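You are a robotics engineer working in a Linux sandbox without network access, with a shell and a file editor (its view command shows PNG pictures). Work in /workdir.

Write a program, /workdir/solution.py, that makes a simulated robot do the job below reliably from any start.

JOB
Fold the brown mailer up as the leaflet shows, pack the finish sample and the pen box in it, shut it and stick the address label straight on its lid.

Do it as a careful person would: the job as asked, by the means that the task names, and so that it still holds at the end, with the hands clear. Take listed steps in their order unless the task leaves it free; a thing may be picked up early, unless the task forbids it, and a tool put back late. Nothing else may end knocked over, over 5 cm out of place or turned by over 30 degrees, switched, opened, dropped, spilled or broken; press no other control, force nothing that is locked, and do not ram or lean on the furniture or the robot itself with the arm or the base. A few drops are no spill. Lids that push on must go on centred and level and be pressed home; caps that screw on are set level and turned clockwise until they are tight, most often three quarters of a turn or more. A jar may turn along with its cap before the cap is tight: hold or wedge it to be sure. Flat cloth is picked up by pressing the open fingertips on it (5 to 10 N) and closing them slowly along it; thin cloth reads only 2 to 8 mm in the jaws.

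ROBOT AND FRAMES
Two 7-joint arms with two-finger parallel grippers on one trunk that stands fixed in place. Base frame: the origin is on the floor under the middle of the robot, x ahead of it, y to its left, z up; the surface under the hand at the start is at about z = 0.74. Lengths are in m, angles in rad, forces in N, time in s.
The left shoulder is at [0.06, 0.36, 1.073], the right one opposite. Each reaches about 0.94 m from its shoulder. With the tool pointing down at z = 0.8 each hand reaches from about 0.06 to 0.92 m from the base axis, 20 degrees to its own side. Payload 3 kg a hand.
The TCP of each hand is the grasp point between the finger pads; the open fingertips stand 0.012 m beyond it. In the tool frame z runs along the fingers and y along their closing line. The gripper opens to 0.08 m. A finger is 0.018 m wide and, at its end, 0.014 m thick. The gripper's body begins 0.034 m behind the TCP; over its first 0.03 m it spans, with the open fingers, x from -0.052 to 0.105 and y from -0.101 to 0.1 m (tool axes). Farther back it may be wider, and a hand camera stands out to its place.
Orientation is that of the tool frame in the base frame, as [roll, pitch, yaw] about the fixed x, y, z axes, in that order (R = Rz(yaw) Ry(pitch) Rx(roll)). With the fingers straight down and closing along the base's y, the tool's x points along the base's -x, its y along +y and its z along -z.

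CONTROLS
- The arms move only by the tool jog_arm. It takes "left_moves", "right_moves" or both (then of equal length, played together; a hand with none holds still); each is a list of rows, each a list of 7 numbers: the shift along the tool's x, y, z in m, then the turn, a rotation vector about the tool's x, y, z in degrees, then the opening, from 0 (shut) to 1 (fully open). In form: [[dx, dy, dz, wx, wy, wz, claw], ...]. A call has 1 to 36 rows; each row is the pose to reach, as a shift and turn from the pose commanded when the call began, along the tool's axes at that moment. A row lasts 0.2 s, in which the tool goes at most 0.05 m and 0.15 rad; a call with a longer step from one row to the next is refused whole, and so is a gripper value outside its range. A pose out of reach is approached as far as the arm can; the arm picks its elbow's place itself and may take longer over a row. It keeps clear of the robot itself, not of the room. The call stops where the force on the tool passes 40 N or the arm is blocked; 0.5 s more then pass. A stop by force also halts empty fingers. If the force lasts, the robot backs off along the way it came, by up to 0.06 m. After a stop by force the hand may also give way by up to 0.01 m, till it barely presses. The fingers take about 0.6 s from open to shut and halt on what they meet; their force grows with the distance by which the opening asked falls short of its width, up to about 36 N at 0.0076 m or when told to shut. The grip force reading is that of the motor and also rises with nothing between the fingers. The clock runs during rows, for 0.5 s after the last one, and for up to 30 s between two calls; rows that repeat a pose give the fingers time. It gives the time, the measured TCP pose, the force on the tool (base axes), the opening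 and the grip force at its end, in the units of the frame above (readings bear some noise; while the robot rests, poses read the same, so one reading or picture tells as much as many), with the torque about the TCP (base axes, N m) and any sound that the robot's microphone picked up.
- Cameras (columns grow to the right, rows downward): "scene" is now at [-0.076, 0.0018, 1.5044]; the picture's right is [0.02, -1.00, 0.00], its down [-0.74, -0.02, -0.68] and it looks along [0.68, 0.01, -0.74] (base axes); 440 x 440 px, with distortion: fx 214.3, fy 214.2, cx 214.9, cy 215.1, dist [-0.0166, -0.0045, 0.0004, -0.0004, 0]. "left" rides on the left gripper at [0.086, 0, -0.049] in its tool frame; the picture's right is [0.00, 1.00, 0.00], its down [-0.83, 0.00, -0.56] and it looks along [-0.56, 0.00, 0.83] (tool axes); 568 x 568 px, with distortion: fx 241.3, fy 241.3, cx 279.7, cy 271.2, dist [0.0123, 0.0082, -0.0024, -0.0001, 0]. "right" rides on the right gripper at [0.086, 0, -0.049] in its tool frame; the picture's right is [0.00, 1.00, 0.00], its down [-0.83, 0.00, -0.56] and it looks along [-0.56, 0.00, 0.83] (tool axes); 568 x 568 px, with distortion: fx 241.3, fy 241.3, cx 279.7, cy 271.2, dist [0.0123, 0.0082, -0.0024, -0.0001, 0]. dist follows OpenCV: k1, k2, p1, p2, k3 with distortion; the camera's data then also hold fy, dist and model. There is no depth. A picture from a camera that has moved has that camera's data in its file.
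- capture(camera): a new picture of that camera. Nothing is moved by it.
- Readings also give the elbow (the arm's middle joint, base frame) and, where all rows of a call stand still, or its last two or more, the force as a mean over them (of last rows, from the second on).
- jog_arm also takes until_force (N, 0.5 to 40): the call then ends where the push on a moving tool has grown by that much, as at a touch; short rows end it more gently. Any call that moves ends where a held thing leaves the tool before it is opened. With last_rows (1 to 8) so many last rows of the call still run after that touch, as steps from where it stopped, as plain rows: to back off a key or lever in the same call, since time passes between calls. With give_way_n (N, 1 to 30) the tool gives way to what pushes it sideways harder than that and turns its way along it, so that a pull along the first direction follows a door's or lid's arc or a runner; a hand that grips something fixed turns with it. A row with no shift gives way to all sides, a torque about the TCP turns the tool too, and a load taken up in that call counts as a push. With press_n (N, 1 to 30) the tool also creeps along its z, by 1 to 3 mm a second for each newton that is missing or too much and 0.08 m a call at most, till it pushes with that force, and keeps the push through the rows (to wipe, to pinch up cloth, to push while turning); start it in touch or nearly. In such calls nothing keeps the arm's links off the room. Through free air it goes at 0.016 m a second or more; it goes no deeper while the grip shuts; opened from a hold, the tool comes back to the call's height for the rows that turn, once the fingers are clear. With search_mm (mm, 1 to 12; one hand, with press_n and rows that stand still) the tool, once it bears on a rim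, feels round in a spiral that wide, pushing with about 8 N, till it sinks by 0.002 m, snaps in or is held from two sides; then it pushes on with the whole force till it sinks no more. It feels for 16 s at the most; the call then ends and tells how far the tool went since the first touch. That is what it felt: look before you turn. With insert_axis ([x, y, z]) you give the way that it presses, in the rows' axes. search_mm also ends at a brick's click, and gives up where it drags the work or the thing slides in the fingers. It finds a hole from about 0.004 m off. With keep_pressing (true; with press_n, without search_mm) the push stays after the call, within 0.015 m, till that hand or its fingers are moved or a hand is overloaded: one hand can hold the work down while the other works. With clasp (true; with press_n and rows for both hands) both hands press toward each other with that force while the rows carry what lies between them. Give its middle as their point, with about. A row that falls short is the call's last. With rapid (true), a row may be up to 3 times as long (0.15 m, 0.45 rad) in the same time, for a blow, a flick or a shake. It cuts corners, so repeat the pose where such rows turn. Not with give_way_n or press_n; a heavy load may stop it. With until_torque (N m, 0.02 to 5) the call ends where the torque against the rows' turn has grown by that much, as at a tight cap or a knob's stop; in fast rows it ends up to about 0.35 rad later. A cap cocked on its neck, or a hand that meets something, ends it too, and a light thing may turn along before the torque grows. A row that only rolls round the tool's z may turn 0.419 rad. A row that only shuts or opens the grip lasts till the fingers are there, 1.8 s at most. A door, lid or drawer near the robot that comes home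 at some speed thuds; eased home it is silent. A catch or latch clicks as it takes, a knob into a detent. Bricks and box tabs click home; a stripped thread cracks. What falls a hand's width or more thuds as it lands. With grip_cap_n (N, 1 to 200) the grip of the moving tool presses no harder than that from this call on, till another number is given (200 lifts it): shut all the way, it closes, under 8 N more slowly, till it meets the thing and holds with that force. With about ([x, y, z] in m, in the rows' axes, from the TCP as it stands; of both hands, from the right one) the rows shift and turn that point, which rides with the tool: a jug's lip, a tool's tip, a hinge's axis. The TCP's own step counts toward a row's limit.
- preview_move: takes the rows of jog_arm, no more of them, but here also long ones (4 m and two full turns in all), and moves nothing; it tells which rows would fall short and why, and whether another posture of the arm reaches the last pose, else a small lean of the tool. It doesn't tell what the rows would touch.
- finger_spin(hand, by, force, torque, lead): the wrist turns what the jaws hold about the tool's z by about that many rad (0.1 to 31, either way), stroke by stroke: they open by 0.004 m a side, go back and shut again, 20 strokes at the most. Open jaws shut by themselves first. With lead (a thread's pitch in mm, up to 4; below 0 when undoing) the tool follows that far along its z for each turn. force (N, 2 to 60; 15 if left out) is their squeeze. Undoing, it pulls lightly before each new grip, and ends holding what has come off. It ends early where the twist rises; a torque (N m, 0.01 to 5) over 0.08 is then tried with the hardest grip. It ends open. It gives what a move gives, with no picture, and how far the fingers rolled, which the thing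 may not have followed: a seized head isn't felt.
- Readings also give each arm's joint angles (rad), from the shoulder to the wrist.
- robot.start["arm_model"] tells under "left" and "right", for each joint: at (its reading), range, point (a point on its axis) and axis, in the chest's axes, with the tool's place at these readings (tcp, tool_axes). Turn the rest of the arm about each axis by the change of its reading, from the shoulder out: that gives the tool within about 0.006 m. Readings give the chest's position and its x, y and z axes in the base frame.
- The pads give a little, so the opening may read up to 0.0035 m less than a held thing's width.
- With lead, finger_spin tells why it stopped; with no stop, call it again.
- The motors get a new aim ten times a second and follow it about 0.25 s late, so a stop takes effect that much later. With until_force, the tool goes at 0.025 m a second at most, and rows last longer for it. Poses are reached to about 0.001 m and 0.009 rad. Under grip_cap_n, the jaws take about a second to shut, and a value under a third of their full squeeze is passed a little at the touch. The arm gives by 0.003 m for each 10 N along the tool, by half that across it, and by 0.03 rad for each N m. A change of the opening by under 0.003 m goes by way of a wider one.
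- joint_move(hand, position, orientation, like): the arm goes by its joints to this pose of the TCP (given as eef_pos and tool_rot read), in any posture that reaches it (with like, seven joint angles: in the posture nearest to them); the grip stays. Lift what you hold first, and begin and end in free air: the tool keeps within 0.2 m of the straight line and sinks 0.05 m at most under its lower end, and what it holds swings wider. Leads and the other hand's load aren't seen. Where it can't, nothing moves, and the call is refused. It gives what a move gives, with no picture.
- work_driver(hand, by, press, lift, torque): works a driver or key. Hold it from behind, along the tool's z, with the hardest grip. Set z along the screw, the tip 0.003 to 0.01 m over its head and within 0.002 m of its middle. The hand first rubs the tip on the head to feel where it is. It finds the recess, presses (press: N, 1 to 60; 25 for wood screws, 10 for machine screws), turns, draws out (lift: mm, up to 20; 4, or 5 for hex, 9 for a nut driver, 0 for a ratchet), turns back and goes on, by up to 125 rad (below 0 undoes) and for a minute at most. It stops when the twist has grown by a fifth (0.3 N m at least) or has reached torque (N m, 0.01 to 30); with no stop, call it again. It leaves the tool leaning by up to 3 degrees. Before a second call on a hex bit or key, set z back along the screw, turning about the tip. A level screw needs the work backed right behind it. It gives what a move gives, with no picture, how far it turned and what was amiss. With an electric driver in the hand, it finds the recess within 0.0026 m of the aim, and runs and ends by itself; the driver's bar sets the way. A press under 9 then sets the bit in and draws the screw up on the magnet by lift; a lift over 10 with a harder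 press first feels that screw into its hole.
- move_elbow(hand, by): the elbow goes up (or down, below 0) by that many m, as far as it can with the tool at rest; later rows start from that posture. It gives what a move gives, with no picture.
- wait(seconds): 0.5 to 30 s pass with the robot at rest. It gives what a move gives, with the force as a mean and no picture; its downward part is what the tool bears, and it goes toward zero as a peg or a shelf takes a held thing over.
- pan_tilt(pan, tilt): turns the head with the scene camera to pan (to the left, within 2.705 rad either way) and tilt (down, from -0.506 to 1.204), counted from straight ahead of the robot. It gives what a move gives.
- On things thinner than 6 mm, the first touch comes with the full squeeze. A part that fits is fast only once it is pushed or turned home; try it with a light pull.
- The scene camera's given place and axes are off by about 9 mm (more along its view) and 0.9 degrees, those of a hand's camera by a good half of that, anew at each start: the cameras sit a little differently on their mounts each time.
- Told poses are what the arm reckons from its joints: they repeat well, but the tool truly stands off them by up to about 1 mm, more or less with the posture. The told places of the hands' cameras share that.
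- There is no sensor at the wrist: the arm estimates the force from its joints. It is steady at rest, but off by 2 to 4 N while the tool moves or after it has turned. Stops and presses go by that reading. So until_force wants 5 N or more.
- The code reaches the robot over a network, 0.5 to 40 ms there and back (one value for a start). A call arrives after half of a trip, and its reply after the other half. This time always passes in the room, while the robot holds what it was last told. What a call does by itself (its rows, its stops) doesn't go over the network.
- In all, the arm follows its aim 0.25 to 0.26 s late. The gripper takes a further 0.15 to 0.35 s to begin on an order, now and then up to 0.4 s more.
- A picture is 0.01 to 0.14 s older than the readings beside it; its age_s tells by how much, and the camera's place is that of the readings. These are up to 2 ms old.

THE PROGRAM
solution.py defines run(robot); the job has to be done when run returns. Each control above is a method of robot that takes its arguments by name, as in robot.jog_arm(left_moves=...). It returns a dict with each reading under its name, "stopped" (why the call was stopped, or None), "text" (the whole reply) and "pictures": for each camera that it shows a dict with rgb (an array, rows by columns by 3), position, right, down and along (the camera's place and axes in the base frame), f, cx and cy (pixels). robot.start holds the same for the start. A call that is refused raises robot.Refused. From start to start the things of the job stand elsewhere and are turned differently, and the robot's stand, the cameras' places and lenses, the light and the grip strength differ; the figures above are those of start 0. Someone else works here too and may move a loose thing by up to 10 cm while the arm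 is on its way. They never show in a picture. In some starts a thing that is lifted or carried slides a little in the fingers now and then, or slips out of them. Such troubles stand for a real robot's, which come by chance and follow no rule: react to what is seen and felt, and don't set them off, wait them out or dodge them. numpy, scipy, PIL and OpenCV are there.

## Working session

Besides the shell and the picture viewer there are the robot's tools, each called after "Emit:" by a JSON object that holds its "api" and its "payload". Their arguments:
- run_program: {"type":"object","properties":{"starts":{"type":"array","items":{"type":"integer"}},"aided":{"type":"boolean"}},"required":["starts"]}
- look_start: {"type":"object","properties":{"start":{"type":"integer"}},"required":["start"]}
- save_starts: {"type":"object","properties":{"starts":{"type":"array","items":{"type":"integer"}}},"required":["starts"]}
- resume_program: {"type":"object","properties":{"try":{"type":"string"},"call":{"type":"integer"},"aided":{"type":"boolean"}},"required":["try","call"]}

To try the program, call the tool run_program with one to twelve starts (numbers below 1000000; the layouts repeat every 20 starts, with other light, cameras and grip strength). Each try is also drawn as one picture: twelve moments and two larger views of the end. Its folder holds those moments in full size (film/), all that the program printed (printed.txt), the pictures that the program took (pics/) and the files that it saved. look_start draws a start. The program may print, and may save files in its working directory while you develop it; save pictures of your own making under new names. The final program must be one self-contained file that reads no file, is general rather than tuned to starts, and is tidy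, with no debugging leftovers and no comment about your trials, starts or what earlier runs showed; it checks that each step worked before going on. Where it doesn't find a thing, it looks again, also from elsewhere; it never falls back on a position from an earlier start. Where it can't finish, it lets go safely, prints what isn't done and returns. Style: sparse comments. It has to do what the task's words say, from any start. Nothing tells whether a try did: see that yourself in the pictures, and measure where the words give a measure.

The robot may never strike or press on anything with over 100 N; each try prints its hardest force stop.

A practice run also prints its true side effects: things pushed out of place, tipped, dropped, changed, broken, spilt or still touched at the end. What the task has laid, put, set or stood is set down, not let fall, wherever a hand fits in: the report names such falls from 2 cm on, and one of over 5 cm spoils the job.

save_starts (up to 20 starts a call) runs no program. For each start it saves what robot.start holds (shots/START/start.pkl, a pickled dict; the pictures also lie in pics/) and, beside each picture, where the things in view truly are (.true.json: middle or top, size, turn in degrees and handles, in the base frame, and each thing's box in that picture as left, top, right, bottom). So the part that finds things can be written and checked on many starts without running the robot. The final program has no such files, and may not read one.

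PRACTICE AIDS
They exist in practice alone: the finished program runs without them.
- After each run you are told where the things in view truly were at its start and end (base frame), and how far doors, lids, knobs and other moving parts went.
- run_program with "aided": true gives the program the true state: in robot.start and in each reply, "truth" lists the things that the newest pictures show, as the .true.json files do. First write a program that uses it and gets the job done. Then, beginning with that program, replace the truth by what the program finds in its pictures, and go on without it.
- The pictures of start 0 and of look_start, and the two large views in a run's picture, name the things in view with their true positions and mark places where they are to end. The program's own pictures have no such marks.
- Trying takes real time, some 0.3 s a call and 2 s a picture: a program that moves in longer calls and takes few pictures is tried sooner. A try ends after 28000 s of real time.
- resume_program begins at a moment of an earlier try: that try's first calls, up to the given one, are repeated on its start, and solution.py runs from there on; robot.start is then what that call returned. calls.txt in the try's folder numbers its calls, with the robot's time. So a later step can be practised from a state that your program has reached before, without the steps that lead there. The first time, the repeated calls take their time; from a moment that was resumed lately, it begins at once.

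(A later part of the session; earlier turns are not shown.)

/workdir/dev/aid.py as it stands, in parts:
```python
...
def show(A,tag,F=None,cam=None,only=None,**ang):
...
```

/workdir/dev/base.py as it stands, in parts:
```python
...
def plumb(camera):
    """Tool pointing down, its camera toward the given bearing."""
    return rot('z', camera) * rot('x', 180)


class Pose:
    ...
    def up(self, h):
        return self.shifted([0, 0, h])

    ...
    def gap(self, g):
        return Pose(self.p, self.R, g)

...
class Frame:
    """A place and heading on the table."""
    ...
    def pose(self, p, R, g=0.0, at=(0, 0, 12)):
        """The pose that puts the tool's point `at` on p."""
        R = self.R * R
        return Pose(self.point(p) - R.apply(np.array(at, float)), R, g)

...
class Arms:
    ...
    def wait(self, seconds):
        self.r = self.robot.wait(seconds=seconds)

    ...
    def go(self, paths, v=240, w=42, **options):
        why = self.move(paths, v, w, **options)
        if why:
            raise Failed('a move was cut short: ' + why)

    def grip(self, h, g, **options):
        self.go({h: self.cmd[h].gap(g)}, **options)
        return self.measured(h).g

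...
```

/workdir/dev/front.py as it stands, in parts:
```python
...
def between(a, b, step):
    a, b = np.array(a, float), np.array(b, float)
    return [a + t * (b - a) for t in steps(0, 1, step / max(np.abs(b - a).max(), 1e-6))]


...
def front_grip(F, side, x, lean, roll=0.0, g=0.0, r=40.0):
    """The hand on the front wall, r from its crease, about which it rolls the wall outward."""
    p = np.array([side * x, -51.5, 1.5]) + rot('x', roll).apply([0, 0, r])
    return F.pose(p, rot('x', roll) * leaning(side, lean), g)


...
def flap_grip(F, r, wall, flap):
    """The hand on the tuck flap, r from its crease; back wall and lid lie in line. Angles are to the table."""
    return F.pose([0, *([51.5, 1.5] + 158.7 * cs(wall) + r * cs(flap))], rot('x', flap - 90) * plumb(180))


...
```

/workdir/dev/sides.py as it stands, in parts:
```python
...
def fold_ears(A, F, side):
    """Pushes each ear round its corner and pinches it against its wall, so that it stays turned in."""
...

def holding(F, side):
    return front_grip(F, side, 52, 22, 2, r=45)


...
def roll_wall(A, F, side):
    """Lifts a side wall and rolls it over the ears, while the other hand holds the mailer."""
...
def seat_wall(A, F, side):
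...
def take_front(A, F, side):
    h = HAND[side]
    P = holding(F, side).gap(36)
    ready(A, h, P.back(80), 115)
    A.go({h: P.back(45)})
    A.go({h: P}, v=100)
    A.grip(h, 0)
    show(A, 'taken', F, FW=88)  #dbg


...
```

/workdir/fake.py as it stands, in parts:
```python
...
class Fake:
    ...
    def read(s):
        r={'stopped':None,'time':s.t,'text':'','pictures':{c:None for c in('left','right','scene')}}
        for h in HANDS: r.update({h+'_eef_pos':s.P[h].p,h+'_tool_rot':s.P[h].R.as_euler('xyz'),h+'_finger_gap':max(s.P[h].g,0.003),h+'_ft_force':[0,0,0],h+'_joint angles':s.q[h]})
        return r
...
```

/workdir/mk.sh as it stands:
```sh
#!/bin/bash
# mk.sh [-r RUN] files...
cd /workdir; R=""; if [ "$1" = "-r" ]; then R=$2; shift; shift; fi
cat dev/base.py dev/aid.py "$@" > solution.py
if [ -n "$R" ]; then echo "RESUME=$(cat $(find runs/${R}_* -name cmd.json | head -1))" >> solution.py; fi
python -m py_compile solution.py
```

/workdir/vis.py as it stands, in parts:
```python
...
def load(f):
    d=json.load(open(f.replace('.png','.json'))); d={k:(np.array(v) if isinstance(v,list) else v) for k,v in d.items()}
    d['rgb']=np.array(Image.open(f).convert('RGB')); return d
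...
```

```bash
cd /workdir && tail -22 runs/034_start16/calls.txt | tr '\n' ';'; echo; cat runs/034_start16/printed.txt | cut -c1-150; cat runs/037_start16/printed.txt | cut -c1-120 | head -32
```

```text
85 157.6 s capture;86 159.0 s jog_arm;87 160.7 s jog_arm;88 166.4 s jog_arm;89 167.5 s jog_arm;90 168.6 s jog_arm;91 169.8 s jog_arm;92 170.7 s jog_arm;93 172.2 s jog_arm;94 177.8 s jog_arm;95 178.9 s jog_arm;96 181.3 s jog_arm;97 182.8 s jog_arm;98 184.1 s jog_arm;99 185.3 s jog_arm;100 187.8 s wait;101 187.8 s capture;102 189.2 s jog_arm;103 190.9 s jog_arm;104 190.9 s capture;105 190.9 s capture;106 191.0 s capture;
(45, 50, -5, 0.4) t=100 M(0 -5 8) 0/7 BW=23 FW=104 L=14 TF=7 l(-1 5 2|2.6) r(0 -8 -3|2.6)
(80, 65, 10, 0.7) t=102 M(-1 -2 2) 1/0 BW=73 FW=81 L=9 TF=-17 l(2 1 2|2.6) r(-2 -4 0|2.6)
(104, 86, 24, 1) t=103 M(-1 -1 2) 0/0 BW=98 FW=67 TF=-20 l(3 -1 2|2.6) r(-1 -3 1|2.6)
(48, 54, 17, 1) t=106 M(0 0 2) 1/0 BW=47 FW=73 L=2 TF=6 l(0 -3 0|2.6) r(2 -1 1|2.6)
relaxed t=107 M(2 0 2) 1/1 FW=71 l(0 -1 1|2.6) r(1 -1 -2|23.8)
held t=111 M(2 0 2) 1/0 ROW=-2 l(-1 -3 0|2.6) r(3 -5 20|57.8)
b100 t=114 M(2 -1 4) 1/1 BW=97 L=4 RIW=2 ROW=-4 TF=-18 l(2 0 -2|2.6) r(3 -2 20|57.8)
b153 t=116 M(0 -3 4) 1/2 BW=139 L=22 RBE=-4 ROW=-6 RWT=2 TF=-30 l(6 2 2|2.6) r(-1 -5 21|57.8)
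b84 t=124 M(0 -1 4) 1/0 BW=79 L=7 RBE=-1 ROW=-3 TF=0 l(-1 -4 0|2.6) r(-1 -4 21|57.8)
bfree t=127 M(0 -1 2) 1/0 BW=79 ROW=-1 RWT=0 l(3 -2 2|50.2) r(-2 -2 19|57.8)
over t=135 M(0 -1 2) 1/0 RIW=0 l(-1 -6 4|0.0) r(-1 -3 20|57.8)
behind t=136 M(0 -1 2) 1/0  l(-2 -5 2|0.0) r(-1 -3 20|57.8)
round t=138 M(3 12 4) -3/2 FW=103 LFE=34 LIW=2 LOW=-7 LWT=3 ROW=2 l(-13 -9 7|0.0) r(2 0 19|57.8)
in t=140 M(3 16 2) -4/0 FW=66 LFE=134 LOW=0 LWT=1 ROW=0 l(-3 -3 3|51.8) r(0 1 18|57.8)
pinch t=144 M(1 5 2) -1/0 FW=87 LFE=172 l(1 -2 10|4.6) r(0 -1 19|57.4)
free t=148 M(1 5 2) -1/0 LFE=98 l(0 -8 4|0.0) r(0 -1 18|57.8)
behind t=149 M(1 5 2) -1/0  l(-3 -6 3|0.0) r(0 -2 18|57.8)
round t=151 M(2 -7 5) 3/3 LBE=17 LOW=-10 LWT=4 RBE=-3 ROW=3 l(-10 -2 6|0.0) r(3 -4 20|57.8)
in t=154 M(2 -15 2) 5/0 BW=121 LBE=5 LOW=-2 LWT=1 RBE=-1 ROW=0 l(-9 -6 6|51.8) r(1 -3 20|57.8)
pinch t=158 M(2 -15 3) 5/1 BW=125 LBE=7 LLW=-2 l(-5 -4 5|0.0) r(2 -3 20|57.8)
free t=161 M(2 -16 2) 5/0 LBE=5 LOW=0 l(0 -5 3|0.0) r(2 -2 20|57.8)
taken t=170 M(2 -12 2) 4/0 BW=69 FW=58 LFE=81 l(-1 -2 -1|0.0) r(2 -2 19|57.8)
carried t=172 M(18 -7 1) 1/0 LFE=66 LLW=31 l(1 -2 2|0.0) r(0 0 0|57.8)
over t=178 M(17 -9 1) 1/0 FW=60 LFE=68 l(-1 -2 0|0.0) r(-1 -2 -10|0.0)
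behind t=179 M(-10 5 1) -1/0 FW=56 LFE=78 l(0 -2 0|0.0) r(0 -2 -8|0.0)
round t=181 M(-43 21 1) 20/0 FW=59 RFE=1 l(-1 -3 2|0.0) r(0 -3 -8|0.0)
in t=184 M(-55 20 1) 27/0 RFE=2 l(0 -3 2|0.0) r(0 -3 -8|51.8)
pinch t=188 M(-57 20 1) 28/0 RFE=1 l(-1 -3 3|0.0) r(-1 -4 -8|0.0)
STOP 190.9 stopped in row 6 (right hand): the arm was blocked; the commanded pose is now the measured []
FAILED a move was cut short: stopped in row 6 (right hand): the arm was block
over t=133 M(0 -1 2) 1/0 BW=79 FW=71 L=7 l(-3 -7 4|50.2) r(-1 -3 20|57.8) q[0.1,0.3,-0.2,2.1,1.1,1.2,0.8] [-0.1,0.7,0.6,
behind t=135 M(0 -1 2) 1/0  l(-2 -6 4|72.3) r(-1 -2 20|57.8)
half t=137 M(0 -1 2) 1/0 BW=88 LBE=21 l(-5 -5 3|71.9) r(-1 -2 20|57.8)
round t=138 M(0 -1 2) 1/0 BW=85 LBE=78 l(-3 -6 5|72.3) r(-2 -2 19|57.8)
in t=139 M(0 -1 2) 1/0 BW=82 LBE=138 l(-3 -7 4|72.3) r(-1 -2 19|57.8)
pinch t=142 M(0 0 2) 1/0 BW=80 LBE=172 L=11 l(-1 -3 3|4.0) r(-1 -2 20|57.8)
free t=145 M(0 0 2) 1/0 LBE=96 l(-1 -7 3|72.3) r(-1 -2 20|57.8)
behind t=147 M(0 0 2) 1/0  l(-2 -8 2|72.3) r(-2 -2 19|57.8)
half t=148 M(0 0 2) 1/0 FW=82 LFE=29 l(-4 -8 2|71.9) r(-2 -2 19|57.8)
round t=150 M(0 0 2) 1/0 FW=79 LFE=80 l(-5 -7 4|72.3) r(-2 -1 19|57.8)
in t=151 M(0 0 2) 1/0 FW=72 LFE=127 l(-3 -7 4|72.3) r(-2 -2 19|57.8)
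pinch t=155 M(0 1 2) 0/0 FW=80 LFE=172 l(-7 -8 4|4.0) r(-2 -1 19|57.8)
free t=158 M(0 1 2) 0/0 LFE=98 l(-1 -7 4|71.9) r(-1 -1 20|57.8)
taken t=170 M(0 1 2) 0/0 FW=83 l(0 -4 -1|2.6) r(-1 0 18|57.8) q[0.5,0.2,0.1,2.6,1.6,0.3,-2.7] [-0.1,0.7,0.6,2.3,-0.8,0.2
carried t=172 M(0 1 2) 0/0 BW=78 L=8 l(-1 -3 1|2.6) r(0 0 0|57.8) q[0.3,0.2,-0.0,2.8,1.6,0.3,-2.8] [-0.5,0.5,1.0,2.4,-0.
over t=177 M(0 1 2) 0/0  l(-2 -2 0|2.6) r(0 -2 -9|57.8) q[0.3,0.2,-0.0,2.8,1.6,0.3,-2.8] [0.2,0.4,0.3,2.0,1.3,0.7,1.0]
behind t=178 M(0 1 2) 0/0 BW=76 l(0 -3 0|2.6) r(0 -2 -9|71.9)
half t=180 M(0 1 2) 0/0 BW=85 RBE=25 l(-1 -4 0|2.6) r(2 -1 -8|71.6)
round t=181 M(-1 2 2) 1/0 RBE=78 l(-2 -4 2|2.6) r(1 -3 -8|71.9)
in t=182 M(-1 2 2) 1/0 RBE=130 l(-1 -3 1|2.6) r(1 -1 -9|71.9)
pinch t=185 M(0 0 2) 0/0 BW=80 L=11 RBE=172 l(-2 -4 3|2.6) r(4 -1 -9|4.0)
free t=188 M(0 1 2) 0/0 RBE=96 l(-1 -3 2|2.6) r(-1 -1 -8|71.9)
behind t=190 M(0 1 2) 0/0  l(-2 -4 1|2.6) r(0 -2 -8|71.9)
half t=191 M(-1 3 2) 1/0 BW=78 RFE=19 l(-3 -1 0|2.6) r(1 -2 -8|71.9)
round t=193 M(0 1 2) 0/0 RFE=77 l(-3 -3 -1|2.6) r(1 -2 -9|71.9)
in t=194 M(0 1 2) 0/0 RFE=137 l(-1 -4 1|2.6) r(0 -1 -8|71.9)
pinch t=196 M(0 1 2) 0/0 BW=76 RFE=172 l(-1 -7 1|2.6) r(0 0 -8|4.3)
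free t=200 M(0 2 2) 0/0 RFE=96 l(1 -4 1|2.6) r(0 -2 -8|72.3)
beside t=205 M(0 2 2) 0/0  l(-1 -3 1|2.6) r(-1 -3 -5|0.0) q[0.3,0.2,-0.0,2.8,1.6,0.3,-2.8] [0.3,0.4,0.3,2.4,1.8,0.8,-1.2
under t=209 M(-6 1 31) 0/21 LOW=21 ROW=3 l(-1 -2 3|2.6) r(0 -2 -7|0.0)
down t=211 M(0 1 2) 0/0 LOW=7 RIW=6 ROW=54 RWT=7 l(-3 -2 0|2.6) r(1 -3 -5|0.0)
(112, 78, 55, 30) t=212 M(0 1 2) 0/0 RIW=4 ROW=74 RWT=5 l(-1 -2 1|2.6) r(-1 -3 -6|30.0)
```

```bash
cd /workdir && for r in 042 043 044; do echo $r; cat runs/${r}_start16/printed.txt | cut -c1-140 | tail -14; done
```

```text
042
13 t=242 M(-1 -8 2) 4/0 BW=86 RIW=121 ROW=90 RWT=59 l(-3 0 2|0.0) r(8 -5 18|9.6)
   z 23.1 f 21
10 t=243 M(-2 -7 2) 4/0 BW=86 RIW=120 ROW=90 RWT=59 l(-3 -1 1|0.0) r(8 -7 21|9.6)
   z 21.3 f 21
cap17 t=244 M(-2 -7 2) 4/0 BW=86 RIW=120 ROW=90 RWT=60 l(-4 -1 2|0.0) r(7 -6 20|9.6)
   z 21.1 f 21
cap13 t=246 M(-2 -7 2) 4/0 BW=86 RIW=119 ROW=90 RWT=60 l(-4 0 1|0.0) r(6 -6 20|9.6)
   z 21.0 f 22
cap9 t=248 M(-2 -7 2) 4/0 BW=86 RIW=119 ROW=90 RWT=61 l(-4 0 1|0.0) r(6 -6 20|9.6)
   z 21.0 f 21
eased t=248 M(-2 -7 2) 4/0 BW=86 RIW=119 ROW=90 RWT=61 l(-4 -1 3|0.0) r(2 -1 -3|9.2)
   z 21.0 f 20
open t=250 M(7 -9 1) 7/0 BW=87 L=8 RIW=106 ROW=89 RWT=51 l(-3 -3 1|0.0) r(1 -1 -4|29.7)
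off t=251 M(13 -8 30) 7/13 BW=87 RBE=90 RIW=103 ROW=88 RWT=49 TF=8 l(-3 -2 1|0.0) r(1 -1 -5|30.0)
043
4 t=244 M(-1 -7 1) 4/0 BW=86 RIW=120 ROW=90 RWT=58 l(-5 -1 2|0.0) r(11 -9 30|10.2)
   z 19.1 f 14
w t=245 M(-1 -7 1) 4/0 BW=86 RIW=120 ROW=90 RWT=60 l(-5 0 2|0.0) r(11 -7 29|10.2)
   z 19.0 f 14
g7 t=247 M(-1 -8 2) 4/0 BW=86 FW=80 RIW=120 ROW=90 RWT=60 l(-2 -2 2|0.0) r(1 -1 -3|9.9)
   z 19.1 f 12
g10 t=248 M(-1 -8 2) 5/0 BW=87 RIW=120 ROW=90 RWT=58 l(-2 -2 2|0.0) r(2 0 -3|11.2)
   z 19.5 f 3
g14 t=250 M(1 -8 1) 5/0 BW=87 RIW=118 ROW=90 RWT=56 l(-2 -2 2|0.0) r(1 0 -4|14.5)
   z 19.5 f 1
eased t=251 M(-1 -7 2) 5/0 BW=87 RIW=120 ROW=90 RWT=59 l(-3 0 1|0.0) r(1 0 -4|9.6)
   z 19.4 f 21
open t=252 M(6 -8 1) 6/0 BW=87 L=8 RIW=105 ROW=89 RWT=53 l(-2 -3 1|0.0) r(1 1 -3|30.7)
off t=254 M(-8 -10 1) 8/0 BW=87 FW=72 RFE=85 RIW=76 ROW=61 RWT=36 TF=6 l(-1 -3 0|0.0) r(0 0 -5|44.2)
044
pinch t=241 M(1 -13 2) 9/0 BW=87 FW=78 LBE=96 LFE=98 L=9 RFE=90 RIW=121 ROW=90 RWT=51 TF=6 l(-4 -2 2|0.0) r(3 -1 -3|16.5)
   z 23.8 f 5
STOP 243.8 None ['row 10 (row 10: joint 4 at its end (1 is at the shoulder); short by 0.018 m and 0.0 rad)'] [[-0.806, -1.365, 1.175, 3.032,
FAILED a move was cut short: out of reach
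```

```bash
cd /workdir && sed -n 40,70p runs/034_start16/calls.txt | tr '\n' ';'; ls runs/034_start16; head -3 runs/034_start16/calls.txt; python -c "
import json;print(list(json.load(open('runs/034_start16/cmd.json'))))"; for r in 031 032 033; do echo $r; ls -d runs/${r}_*; cat runs/${r}_start16/printed.txt | cut -c1-130 | head -30; done
```

```text
40 82.1 s jog_arm;41 83.6 s jog_arm;42 83.6 s capture;43 84.9 s jog_arm;44 86.2 s jog_arm;45 87.7 s jog_arm;46 89.0 s jog_arm;47 89.9 s jog_arm;48 90.6 s jog_arm;49 92.1 s jog_arm;50 94.9 s jog_arm;51 96.4 s jog_arm;52 97.9 s jog_arm;53 100.0 s jog_arm;54 101.7 s jog_arm;55 103.0 s jog_arm;56 105.7 s jog_arm;57 106.6 s jog_arm;58 108.5 s jog_arm;59 109.4 s jog_arm;60 111.1 s jog_arm;61 113.6 s jog_arm;62 116.1 s jog_arm;63 121.6 s wait;64 124.2 s jog_arm;65 125.7 s jog_arm;66 126.6 s jog_arm;67 126.6 s capture;68 128.6 s jog_arm;69 134.9 s jog_arm;70 136.0 s jog_arm;calls.txt
cmd.json
film
film.png
pics
printed.txt
solution.py
1 2.1 s jog_arm
2 3.2 s jog_arm
3 5.0 s jog_arm
['97.90', '100.00', '101.70', '103.00', '105.70', '106.60', '108.50', '109.40', '111.10', '113.60', '116.10', '121.60', '124.20', '125.70', '126.60', '128.60', '134.90', '136.00', '137.70', '139.20', '140.50', '141.70', '144.20', '146.00', '147.70', '149.10', '150.80', '152.30', '153.60', '155.10', '157.60', '159.00', '160.70', '166.40', '167.50', '168.60', '169.80', '170.70', '172.20', '177.80', '178.90', '181.30', '182.80', '184.10', '185.30', '187.80', '189.20', '190.90']
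031
runs/031_start16
carry t=6 M(455 114 1) -66/0  l(-2 1 -1|25.1) r(0 -1 0|79.9)
carry t=17 M(455 114 1) -66/0  l(0 1 -1|53.1) r(0 0 -2|79.9)
pressed t=27 M(0 0 1) 0/0  l(0 -1 12|0.0) r(0 -2 14|0.0)
dragged t=38 M(0 8 1) 2/0  l(-3 8 10|0.0) r(1 5 16|0.0)
now t=39 M(0 6 2) 2/0  l(1 5 -3|0.0) r(-1 0 3|0.0)
under t=49 M(1 5 24) 0/15 BW=7 FW=2 L=8 l(1 3 9|70.3) r(1 -1 4|54.1)
FAILED the card slipped out of the right hand
032
runs/032_start16
start t=63 M(320 80 14) -88/11 BW=8 FW=30 L=3 l(2 -1 -1|38.3) r(0 0 3|6.3)
   F 14.5
wait t=65 M(320 80 14) -88/11  l(1 -1 -1|38.3) r(0 0 3|6.3)
   F 14.2
20 t=66 M(323 80 27) -88/8 BW=1 FW=14 l(2 -1 -1|38.3) r(0 0 3|20.5)
   F 0.6
0 t=67 M(314 80 12) -88/9 BW=8 FW=43 l(2 -1 -1|38.3) r(1 0 4|2.3)
   F 35.0
20 t=68 M(320 80 24) -88/7 BW=1 FW=18 l(2 -2 -1|38.3) r(0 0 3|20.5)
   F 0.2
10 t=70 M(320 80 17) -88/10 BW=5 FW=28 l(2 -2 -1|38.3) r(0 0 4|8.3)
   F 6.9
0 t=76 M(319 80 15) -88/10 FW=31 l(2 -2 0|38.3) r(0 0 3|6.9)
   F 6.2
14 t=77 M(322 80 24) -88/9 BW=2 FW=20 l(2 -2 -1|38.3) r(0 0 3|13.9)
   F 0.5
STOP 78.2 stopped in row 1 (right hand): the held thing left the tool; the commanded pose is now the []
FAILED a move was cut short: stopped in row 1 (right hand): the held thing le
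033
runs/033_start16
fgrip t=63 M(0 -7 11) 0/9 BW=7 FW=46 L=2 l(0 2 -1|38.3) r(-1 1 4|2.6)
STOP 67.0 stopped in row 8 (right hand): the force on the tool changed by as much as was asked; the  []
r34 t=67 M(0 1 2) 0/0 BW=0 FW=89 L=0 l(2 2 -1|38.3) r(1 2 2|2.6)
f124 t=69 M(0 1 2) 0/1 FW=123 l(2 3 -1|38.3) r(-1 -2 -1|2.6)
loose t=78 M(0 3 2) 0/0 FW=71 l(1 2 -1|38.3) r(0 0 -2|13.5)
tipped t=84 M(0 -2 3) 0/15 FW=93 l(2 2 -2|38.3) r(0 0 0|2.6)
in t=86 M(0 -2 3) 0/15 BW=-4 L=-3 l(1 6 -1|38.3) r(-1 -1 2|2.6)
shut t=91 M(0 7 1) 0/0 BW=1 FW=70 L=6 TF=47 l(2 5 -1|2.6) r(0 -1 -1|59.7)
STOP 94.9 stopped in row 11 (left hand): the force on the tool changed by as much as was asked; the  []
r23 t=95 M(0 0 2) 0/0 L=0 TF=89 l(0 -1 2|2.6) r(0 0 -1|59.7)
flap t=98 M(-1 1 2) 0/0 FW=75 TF=54 l(-1 -3 0|2.6) r(-1 2 0|2.6)
(45, 50, -5, 0.4) t=100 M(-1 -6 8) 1/7 BW=22 FW=105 L=15 TF=7 l(0 5 2|2.6) r(0 -8 -2|2.6)
(80, 65, 10, 0.7) t=102 M(-1 -1 2) 0/1 BW=73 FW=81 L=9 TF=-17 l(1 2 2|2.6) r(0 -3 -3|2.6)
(104, 86, 24, 1) t=103 M(-1 0 2) 0/0 BW=99 FW=66 TF=-20 l(3 -1 2|2.6) r(-2 -2 1|2.6)
(48, 54, 17, 1) t=106 M(0 0 2) 0/0 BW=47 FW=73 L=2 TF=6 l(0 -3 0|2.6) r(0 0 0|2.6)
relaxed t=107 M(0 0 2) 0/0 FW=71 l(1 -3 0|2.6) r(1 -1 -1|23.8)
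held t=112 M(1 0 2) 0/0  l(-2 -3 0|2.6) r(3 -5 19|61.4)
b100 t=114 M(1 0 4) 1/0 BW=97 L=4 RIW=2 ROW=-3 TF=-18 l(2 -1 -1|2.6) r(2 -4 19|61.4)
b153 t=116 M(0 -4 3) 1/1 L=21 RBE=-3 TF=-29 l(5 4 2|2.6) r(-1 -5 19|61.7)
STOP 122.7 None ["row 1 (row 1: the arm would meet the robot's body; short by 0.019 m and 0.07 rad)"]
FAILED a move was cut short: out of reach
```

```bash
cd /workdir && python - <<'E'
s=open('dev/sides.py').read()
s=s.replace("""def holding(F, side):
    return front_grip(F, side, 52, 22, 2, r=45)""","""def holding(F, side, roll=2):
    return front_grip(F, side, 52, 24, roll, r=45)""")
s=s.replace("""    P = holding(F, side).gap(36)
""","""    P = holding(F, side, 16).gap(36)
""")
s=s.replace("""    A.grip(h, 0)
    show(A, 'taken', F, FW=88)""","""    A.grip(h, 0)
    A.go({h: holding(F, side)})
    show(A, 'taken', F, FW=88)""")
open('dev/sides.py','w').write(s)
E
cat > dev/e4.py <<'E'
EDGE=243
def part2(A,G):
    A.go({'left':G.pose([-30,-90,140],plumb(-135))})
    take_front(A,G,-1); fold_ears(A,G,1); roll_wall(A,G,1); seat_wall(A,G,1)
def trial(robot):
    A=Arms(robot); G=Frame(470,125,-90); r=21.5
    A.wait(30); show(A,'w',G,BW=1,L=1); A.wait(25)
    A.go({'left': [flap_grip(G, r + 3, *k) for k in between((153, 129), (96, 98), 7)]}, v=160)
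    show(A, 'b96', G, BW=84, TF=0)
    A.grip('left', 50)
    A.go({'left': A.cmd['left'].up(55)})
    show(A, 'bfree', G, 'scene', BW=77,L=0)
    A.wait(10); show(A,'w',G,BW=1,L=1)
    part2(A,Frame(469.5,125,-89.5))
E
./mk.sh -r 034 dev/front.py dev/sides.py dev/e4.py
```

```text
(no output)
```

Emit:
{"api": "resume_program", "payload": {"try": "034_start16", "call": 63, "aided": true}}

```text
start 16: the program ran to its end; ended at 236 s after 38 calls; force stops 1, the hardest at 92 N; side effects: parcel front is still touched; parcel label feed is still touched; picture: runs/046_start16/film.png
truly, at the start (base frame, m): brown mailer middle [0.455, 0.114, 0.741], turned -66.0 degrees; finish sample middle [0.369, 0.372, 0.748], turned 56.0 degrees; brown mailer inside top [0.458, 0.116, 0.743], turned -66.0 degrees; pen box middle [0.522, 0.359, 0.748], turned -124.0 degrees; address label middle [0.426, -0.245, 0.815], turned -100.0 degrees; leaflet middle [0.815, 0.008, 0.873], turned -94.0 degrees; brown mailer left lid wing middle [0.563, 0.265, 0.741], turned to 0.0 degrees (shut 90.0, open 0.0); brown mailer left back ear middle [0.485, 0.24, 0.741], turned to 0.0 degrees (shut 90.0, open 0.0); brown mailer right inner wall middle [0.528, -0.048, 0.741], turned to -0.0 degrees (shut 90.0, open 0.0); brown mailer left inner wall middle [0.382, 0.276, 0.741], turned to -0.0 degrees (shut 90.0, open 0.0); brown mailer right back ear middle [0.569, 0.053, 0.741], turned to 0.0 degrees (shut 90.0, open 0.0); brown mailer right wall top middle [0.514, -0.019, 0.741], turned to -0.0 degrees (shut 90.0, open 0.0); brown mailer right lid wing middle [0.64, 0.094, 0.741], turned to 0.0 degrees (shut 90.0, open 0.0); brown mailer left wall top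 middle [0.395, 0.247, 0.741], turned to -0.0 degrees (shut 90.0, open 0.0); brown mailer right outer wall middle [0.501, 0.011, 0.741], turned to -0.0 degrees (shut 90.0, open 0.0); brown mailer left outer wall middle [0.408, 0.217, 0.741], turned to -0.0 degrees (shut 90.0, open 0.0)
truly, at the end (base frame, m): brown mailer middle [0.471, 0.126, 0.742], turned -89.0 degrees; finish sample middle [0.6, 0.48, 0.748], turned 56.0 degrees; brown mailer inside top [0.475, 0.126, 0.743], turned -89.0 degrees; address label middle [0.426, -0.245, 0.815], turned -100.0 degrees; brown mailer left front ear middle [0.417, 0.228, 0.77], turned to 0.0 degrees (shut 90.0, open 0.0); brown mailer front wall middle [0.418, 0.125, 0.771], turned to 87.1 degrees (shut 90.0, open 0.0); brown mailer left outer wall middle [0.469, 0.239, 0.742], turned to 0.3 degrees (shut 90.0, open 0.0); brown mailer left wall top middle [0.469, 0.272, 0.742], turned to 0.7 degrees (shut 90.0, open 0.0); brown mailer left back ear middle [0.527, 0.229, 0.769], turned to -1.3 degrees (shut 90.0, open 0.0); brown mailer back wall middle [0.528, 0.126, 0.771], turned to 78.4 degrees (shut 90.0, open 0.0); brown mailer left lid wing middle [0.537, 0.22, 0.849], turned to 0.3 degrees (shut 90.0, open 0.0); brown mailer right front ear middle [0.441, 0.048, 0.771], turned to 95.9 degrees (shut 90.0, open 0.0); brown mailer right inner wall middle [0.472, -0.052, 0.742], turned to 0.4 degrees (shut 90.0, open 0.0); brown mailer left inner wall middle [0.469, 0.304, 0.743], turned to 0.5 degrees (shut 90.0, open 0.0); brown mailer lid middle [0.539, 0.126, 0.849], turned to 7.2 degrees (shut 90.0, open 0.0); brown mailer right wall top middle [0.472, -0.02, 0.742], turned to 0.2 degrees (shut 90.0, open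 0.0)
truly, parts that move: brown mailer left lid wing turns from 90 (shut) to 0 (open) degrees: 0 at the start, 0 to 0.4 on the way, 0.3 at the end; brown mailer left back ear turns from 90 (shut) to 0 (open) degrees: 0 at the start, -1.4 to 0.3 on the way, -1.3 at the end; brown mailer right inner wall turns from 90 (shut) to 0 (open) degrees: -0 at the start, -0 to 2.8 on the way, 0.4 at the end; brown mailer left inner wall turns from 90 (shut) to 0 (open) degrees: -0 at the start, -0 to 0.5 on the way, 0.5 at the end; brown mailer right back ear turns from 90 (shut) to 0 (open) degrees: 0 at the start, -10.1 to 172 on the way, 95.3 at the end; brown mailer right wall top turns from 90 (shut) to 0 (open) degrees: -0 at the start, -0 to 1.5 on the way, 0.2 at the end; brown mailer right lid wing turns from 90 (shut) to 0 (open) degrees: 0 at the start, 0 to 0.7 on the way, 0.7 at the end; brown mailer left wall top turns from 90 (shut) to 0 (open) degrees: -0 at the start, -0 to 0.7 on the way, 0.7 at the end
w t=152 M(0 -2 4) 1/1 BW=141 FW=71 LOW=2 L=19 RBE=-10 RIW=2 ROW=-6 RWT=2 TF=-29 l(6 1 2|2.6) r(-2 -4 20|57.8)
b96 t=180 M(-1 -1 4) 1/0 BW=91 L=8 RBE=-1 ROW=-2 TF=-1 l(-2 -3 1|2.6) r(-2 -4 20|57.8)
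bfree t=182 M(-1 -1 2) 1/0 BW=84 L=8 RWT=0 l(0 -3 0|50.2) r(-2 -3 20|57.8)
w t=193 M(-1 -1 2) 1/0 BW=84 L=8 l(0 -2 0|50.2) r(-2 -3 20|57.8)
taken t=204 M(-1 0 2) 0/0 FW=88 LOW=0 l(-1 -6 -1|2.6) r(-2 -2 20|57.8) q[0.4,0.2,0.1,2.6,1.5,0.3,-2.5] [-0.1,0.7,0.6,2.3,-0.8,0.2,-0.5]
over t=208 M(-1 2 2) 0/0 BW=81 l(0 -3 0|2.6) r(0 -2 -8|57.8) q[0.4,0.2,0.1,2.6,1.5,0.3,-2.5] [0.2,0.2,0.3,2.4,1.5,0.7,0.7]
behind t=210 M(-1 2 2) 0/0 ROW=0 l(-1 0 1|2.6) r(1 -2 -8|71.9)
half t=212 M(-1 1 2) 0/0 RBE=23 RIW=0 l(-2 -2 1|2.6) r(1 -1 -9|71.6)
round t=213 M(-2 2 2) 0/1 BW=86 RBE=76 l(-2 -1 2|2.6) r(2 -3 -7|71.9)
in t=214 M(-2 2 2) 0/0 BW=84 RBE=129 l(-2 -2 0|2.6) r(2 -1 -8|71.9)
pinch t=217 M(0 0 2) -0/0 BW=81 L=11 RBE=172 l(-1 -4 2|2.6) r(2 0 -8|4.0)
free t=220 M(-1 1 2) 0/0 BW=83 RBE=95 l(-2 -3 2|2.6) r(0 -2 -8|71.9)
behind t=221 M(0 0 2) 0/0  l(0 -3 2|2.6) r(1 -2 -9|71.9)
half t=223 M(-2 2 2) 0/0 BW=81 RFE=18 l(-3 -2 1|2.6) r(2 -3 -9|71.9)
round t=224 M(-1 1 2) 0/1 RFE=77 l(-2 -3 2|2.6) r(0 -2 -9|72.3)
in t=225 M(-1 1 2) -0/0 RFE=138 l(-2 -3 1|2.6) r(2 -2 -8|72.3)
pinch t=228 M(-1 1 2) 0/0 BW=79 RFE=172 l(0 -2 0|2.6) r(-2 -2 -8|4.0)
free t=231 M(-1 1 2) 0/0 RFE=96 l(0 -3 2|2.6) r(1 -2 -8|72.3)
STOP 235.9 stopped in row 2 (right hand): the force on the tool passed its limit at 92 N (the reading [] []
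FAILED a move was cut short: stopped in row 2 (right hand): the force on the
```

```bash
cd /workdir && cat t5.py tr.py vis.py; python t5.py
```

```text
from tr import *
for i in range(20):
    T=truth(i); d=pickle.load(open(f'shots/{i}/start.pkl','rb'))
    s='%2d '%i
    for n in ('brown mailer','finish sample','pen box','label feeder'):
        t=T.get(n); s+=' %s(%4.0f %4.0f %4.0f)'%(n[:3],t['centre'][0]*1e3,t['centre'][1]*1e3,t['yaw']) if t else ' -'
    for n,t in T.items():
        if 'mailer' not in n and n not in ('finish sample','pen box','address label','label feeder'): s+=' %s(%4.0f %4.0f %4.0f)'%(n[:9],t['centre'][0]*1e3,t['centre'][1]*1e3,t['yaw'])
    print(s)
T=truth(0)
for n in ('brown mailer','brown mailer right inner wall','brown mailer tuck flap','brown mailer right lid wing','brown mailer right back ear','brown mailer lid','address label','label feeder','pen box'): print(T[n])
import json,pickle,numpy as np
def truth(i):
    T={}
    for c in ('scene','left','right'):
        for t in json.load(open(f'shots/{i}/pics/000_{c}.true.json'))['things']:
            T.setdefault(t['name'],t)
    return T
if __name__=='__main__':
    names=set()
    for i in range(20):
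        T=truth(i); names|=set(T)
        d=pickle.load(open(f'shots/{i}/start.pkl','rb'))
        print(i,d['chest position'],d['left_eef_pos'],d['right_eef_pos'],d['left_tool_rot'],d['head pan, tilt'])
        for n in ('brown mailer','finish sample','pen box','address label','label feeder'):
            if n in T: print('   ',n,T[n]['centre'],T[n]['size'],T[n]['yaw'])
        for n in T:
            if 'mailer' not in n and n not in ('finish sample','pen box','address label','label feeder'): print('   ',T[n])
    print(names)
import json,numpy as np,cv2
from PIL import Image
def load(f):
    d=json.load(open(f.replace('.png','.json'))); d={k:(np.array(v) if isinstance(v,list) else v) for k,v in d.items()}
    d['rgb']=np.array(Image.open(f).convert('RGB')); return d
def project(c,P):
    P=np.asarray(P,float); q=(P-c['position'])@np.array([c['right'],c['down'],c['along']]).T
    z=np.maximum(q[...,2],1e-4); x=q[...,0]/z; y=q[...,1]/z
    k1,k2,p1,p2,k3=c['dist']; r=np.minimum(x*x+y*y,4); s=1+k1*r+k2*r*r+k3*r**3
    return np.stack([c['f']*(x*s+2*p1*x*y+p2*(r+2*x*x))+c['cx'],c['fy']*(y*s+p1*(r+2*y*y)+2*p2*x*y)+c['cy']],-1)
def rect(c,o,ex,ey,xr,yr,s,grid=10):
    X,Y=np.meshgrid(np.arange(xr[0],xr[1],1/s),np.arange(yr[1],yr[0],-1/s))
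    P=np.array(o)+X[...,None]*np.array(ex)/1000+Y[...,None]*np.array(ey)/1000
    uv=project(c,P).astype(np.float32); im=cv2.remap(c['rgb'],uv[...,0],uv[...,1],cv2.INTER_CUBIC)
    if grid:
        o=im.copy()
        for x in range(xr[0],xr[1]):
            if x%grid==0:
                u=int((x-xr[0])*s); o[:,u]=(255,0,0) if x%(5*grid)==0 else (0,0,255)
                if x%(2*grid)==0: cv2.putText(im,str(x),(u-10,12),0,0.4,(255,255,0))
        for y in range(yr[0]+1,yr[1]):
            if y%grid==0:
                v=int((yr[1]-y)*s); o[v]=(255,0,0) if y%(5*grid)==0 else (0,0,255)
                if y%(2*grid)==0: cv2.putText(im,str(y),(0,v+4),0,0.4,(255,255,0))
        im=cv2.addWeighted(im,0.75,o,0.25,0)
    return im
 0  bro( 529   32 -169) fin( 499  256 -172) pen( 533  404  164) lab( 715 -322 -107)
 1  bro( 505  -67  -94) fin( 551  230  -93) pen( 737  150   17) lab( 635 -341  -58)
 2  bro( 436 -181 -116) fin( 485  192  -87) pen( 600  127 -115) lab( 465 -505  -90)
 3  bro( 578   47   73) fin( 655  292  -96) pen( 418  286 -141) lab( 479 -305  -84)
 4  bro( 389   91  -73) fin( 409  392 -152) pen( 626  314   13) -
 5  bro( 467    5 -131) fin( 711  247 -138) pen( 493  294  133) - leaflet( 800  -98  -91)
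 6  bro( 382 -158  -93) fin( 531  253  -62) pen( 521   59 -102) lab( 604 -446  -55) leaflet( 778  -68  -88)
 7  bro( 432 -128 -109) fin( 466  269  -96) pen( 683  149  141) lab( 647 -373 -118)
 8  bro( 437  114  -88) fin( 316  323 -167) pen( 512  422    5) -
 9  bro( 397   90 -114) fin( 615  373  -55) pen( 607  212  121) -
10  bro( 440  -15 -151) fin( 387  272   35) pen( 570  247   92) lab( 509 -445  -63) leaflet( 808 -100  -90)
11  bro( 557   35  114) fin( 468  354  -18) pen( 670  307   99) lab( 422 -276  -82) leaflet( 858  -82  -87)
12  bro( 501  -41 -118) fin( 344  233 -120) pen( 528  238  122) lab( 583 -338  -56)
13  bro( 499  -42   70) fin( 448  384  -58) pen( 436  179  136) lab( 576 -336 -120) leaflet( 825  -91  -91)
14  bro( 419   40  -69) fin( 464  452  156) pen( 580  296  154) lab( 515 -249  -70)
15  bro( 503    1   60) fin( 521  348   60) pen( 739   63  -72) lab( 541 -354  -97)
16  bro( 455  114  -66) fin( 369  372   56) pen( 522  359 -124) - leaflet( 815    8  -94)
17  bro( 432  -67 -110) fin( 648  194 -149) pen( 446  314 -149) lab( 499 -375  -75)
18  bro( 514   48 -153) fin( 417  247   64) pen( 627  404  110) lab( 509 -307  -78)
19  bro( 569 -123   18) fin( 577  190  -26) pen( 731  111 -107) lab( 639 -391  -67) leaflet( 881   -7  -91)
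{'name': 'brown mailer', 'centre': [0.529, 0.032, 0.741], 'size': [0.166, 0.103, 0.003], 'yaw': -169.0, 'tilt': 0, 'foot_top_z': [0.74, 0.743], 'box': [193, 216, 221, 248]}Traceback (most recent call last):
  File "/workdir/t5.py", line 11, in <module>
    for n in ('brown mailer','brown mailer right inner wall','brown mailer tuck flap','brown mailer right lid wing','brown mailer right back ear','brown mailer lid','address label','label feeder','pen box'): print(T[n])
                                                                                                                                                                                                                      ~^^^
KeyError: 'brown mailer right inner wall'
```

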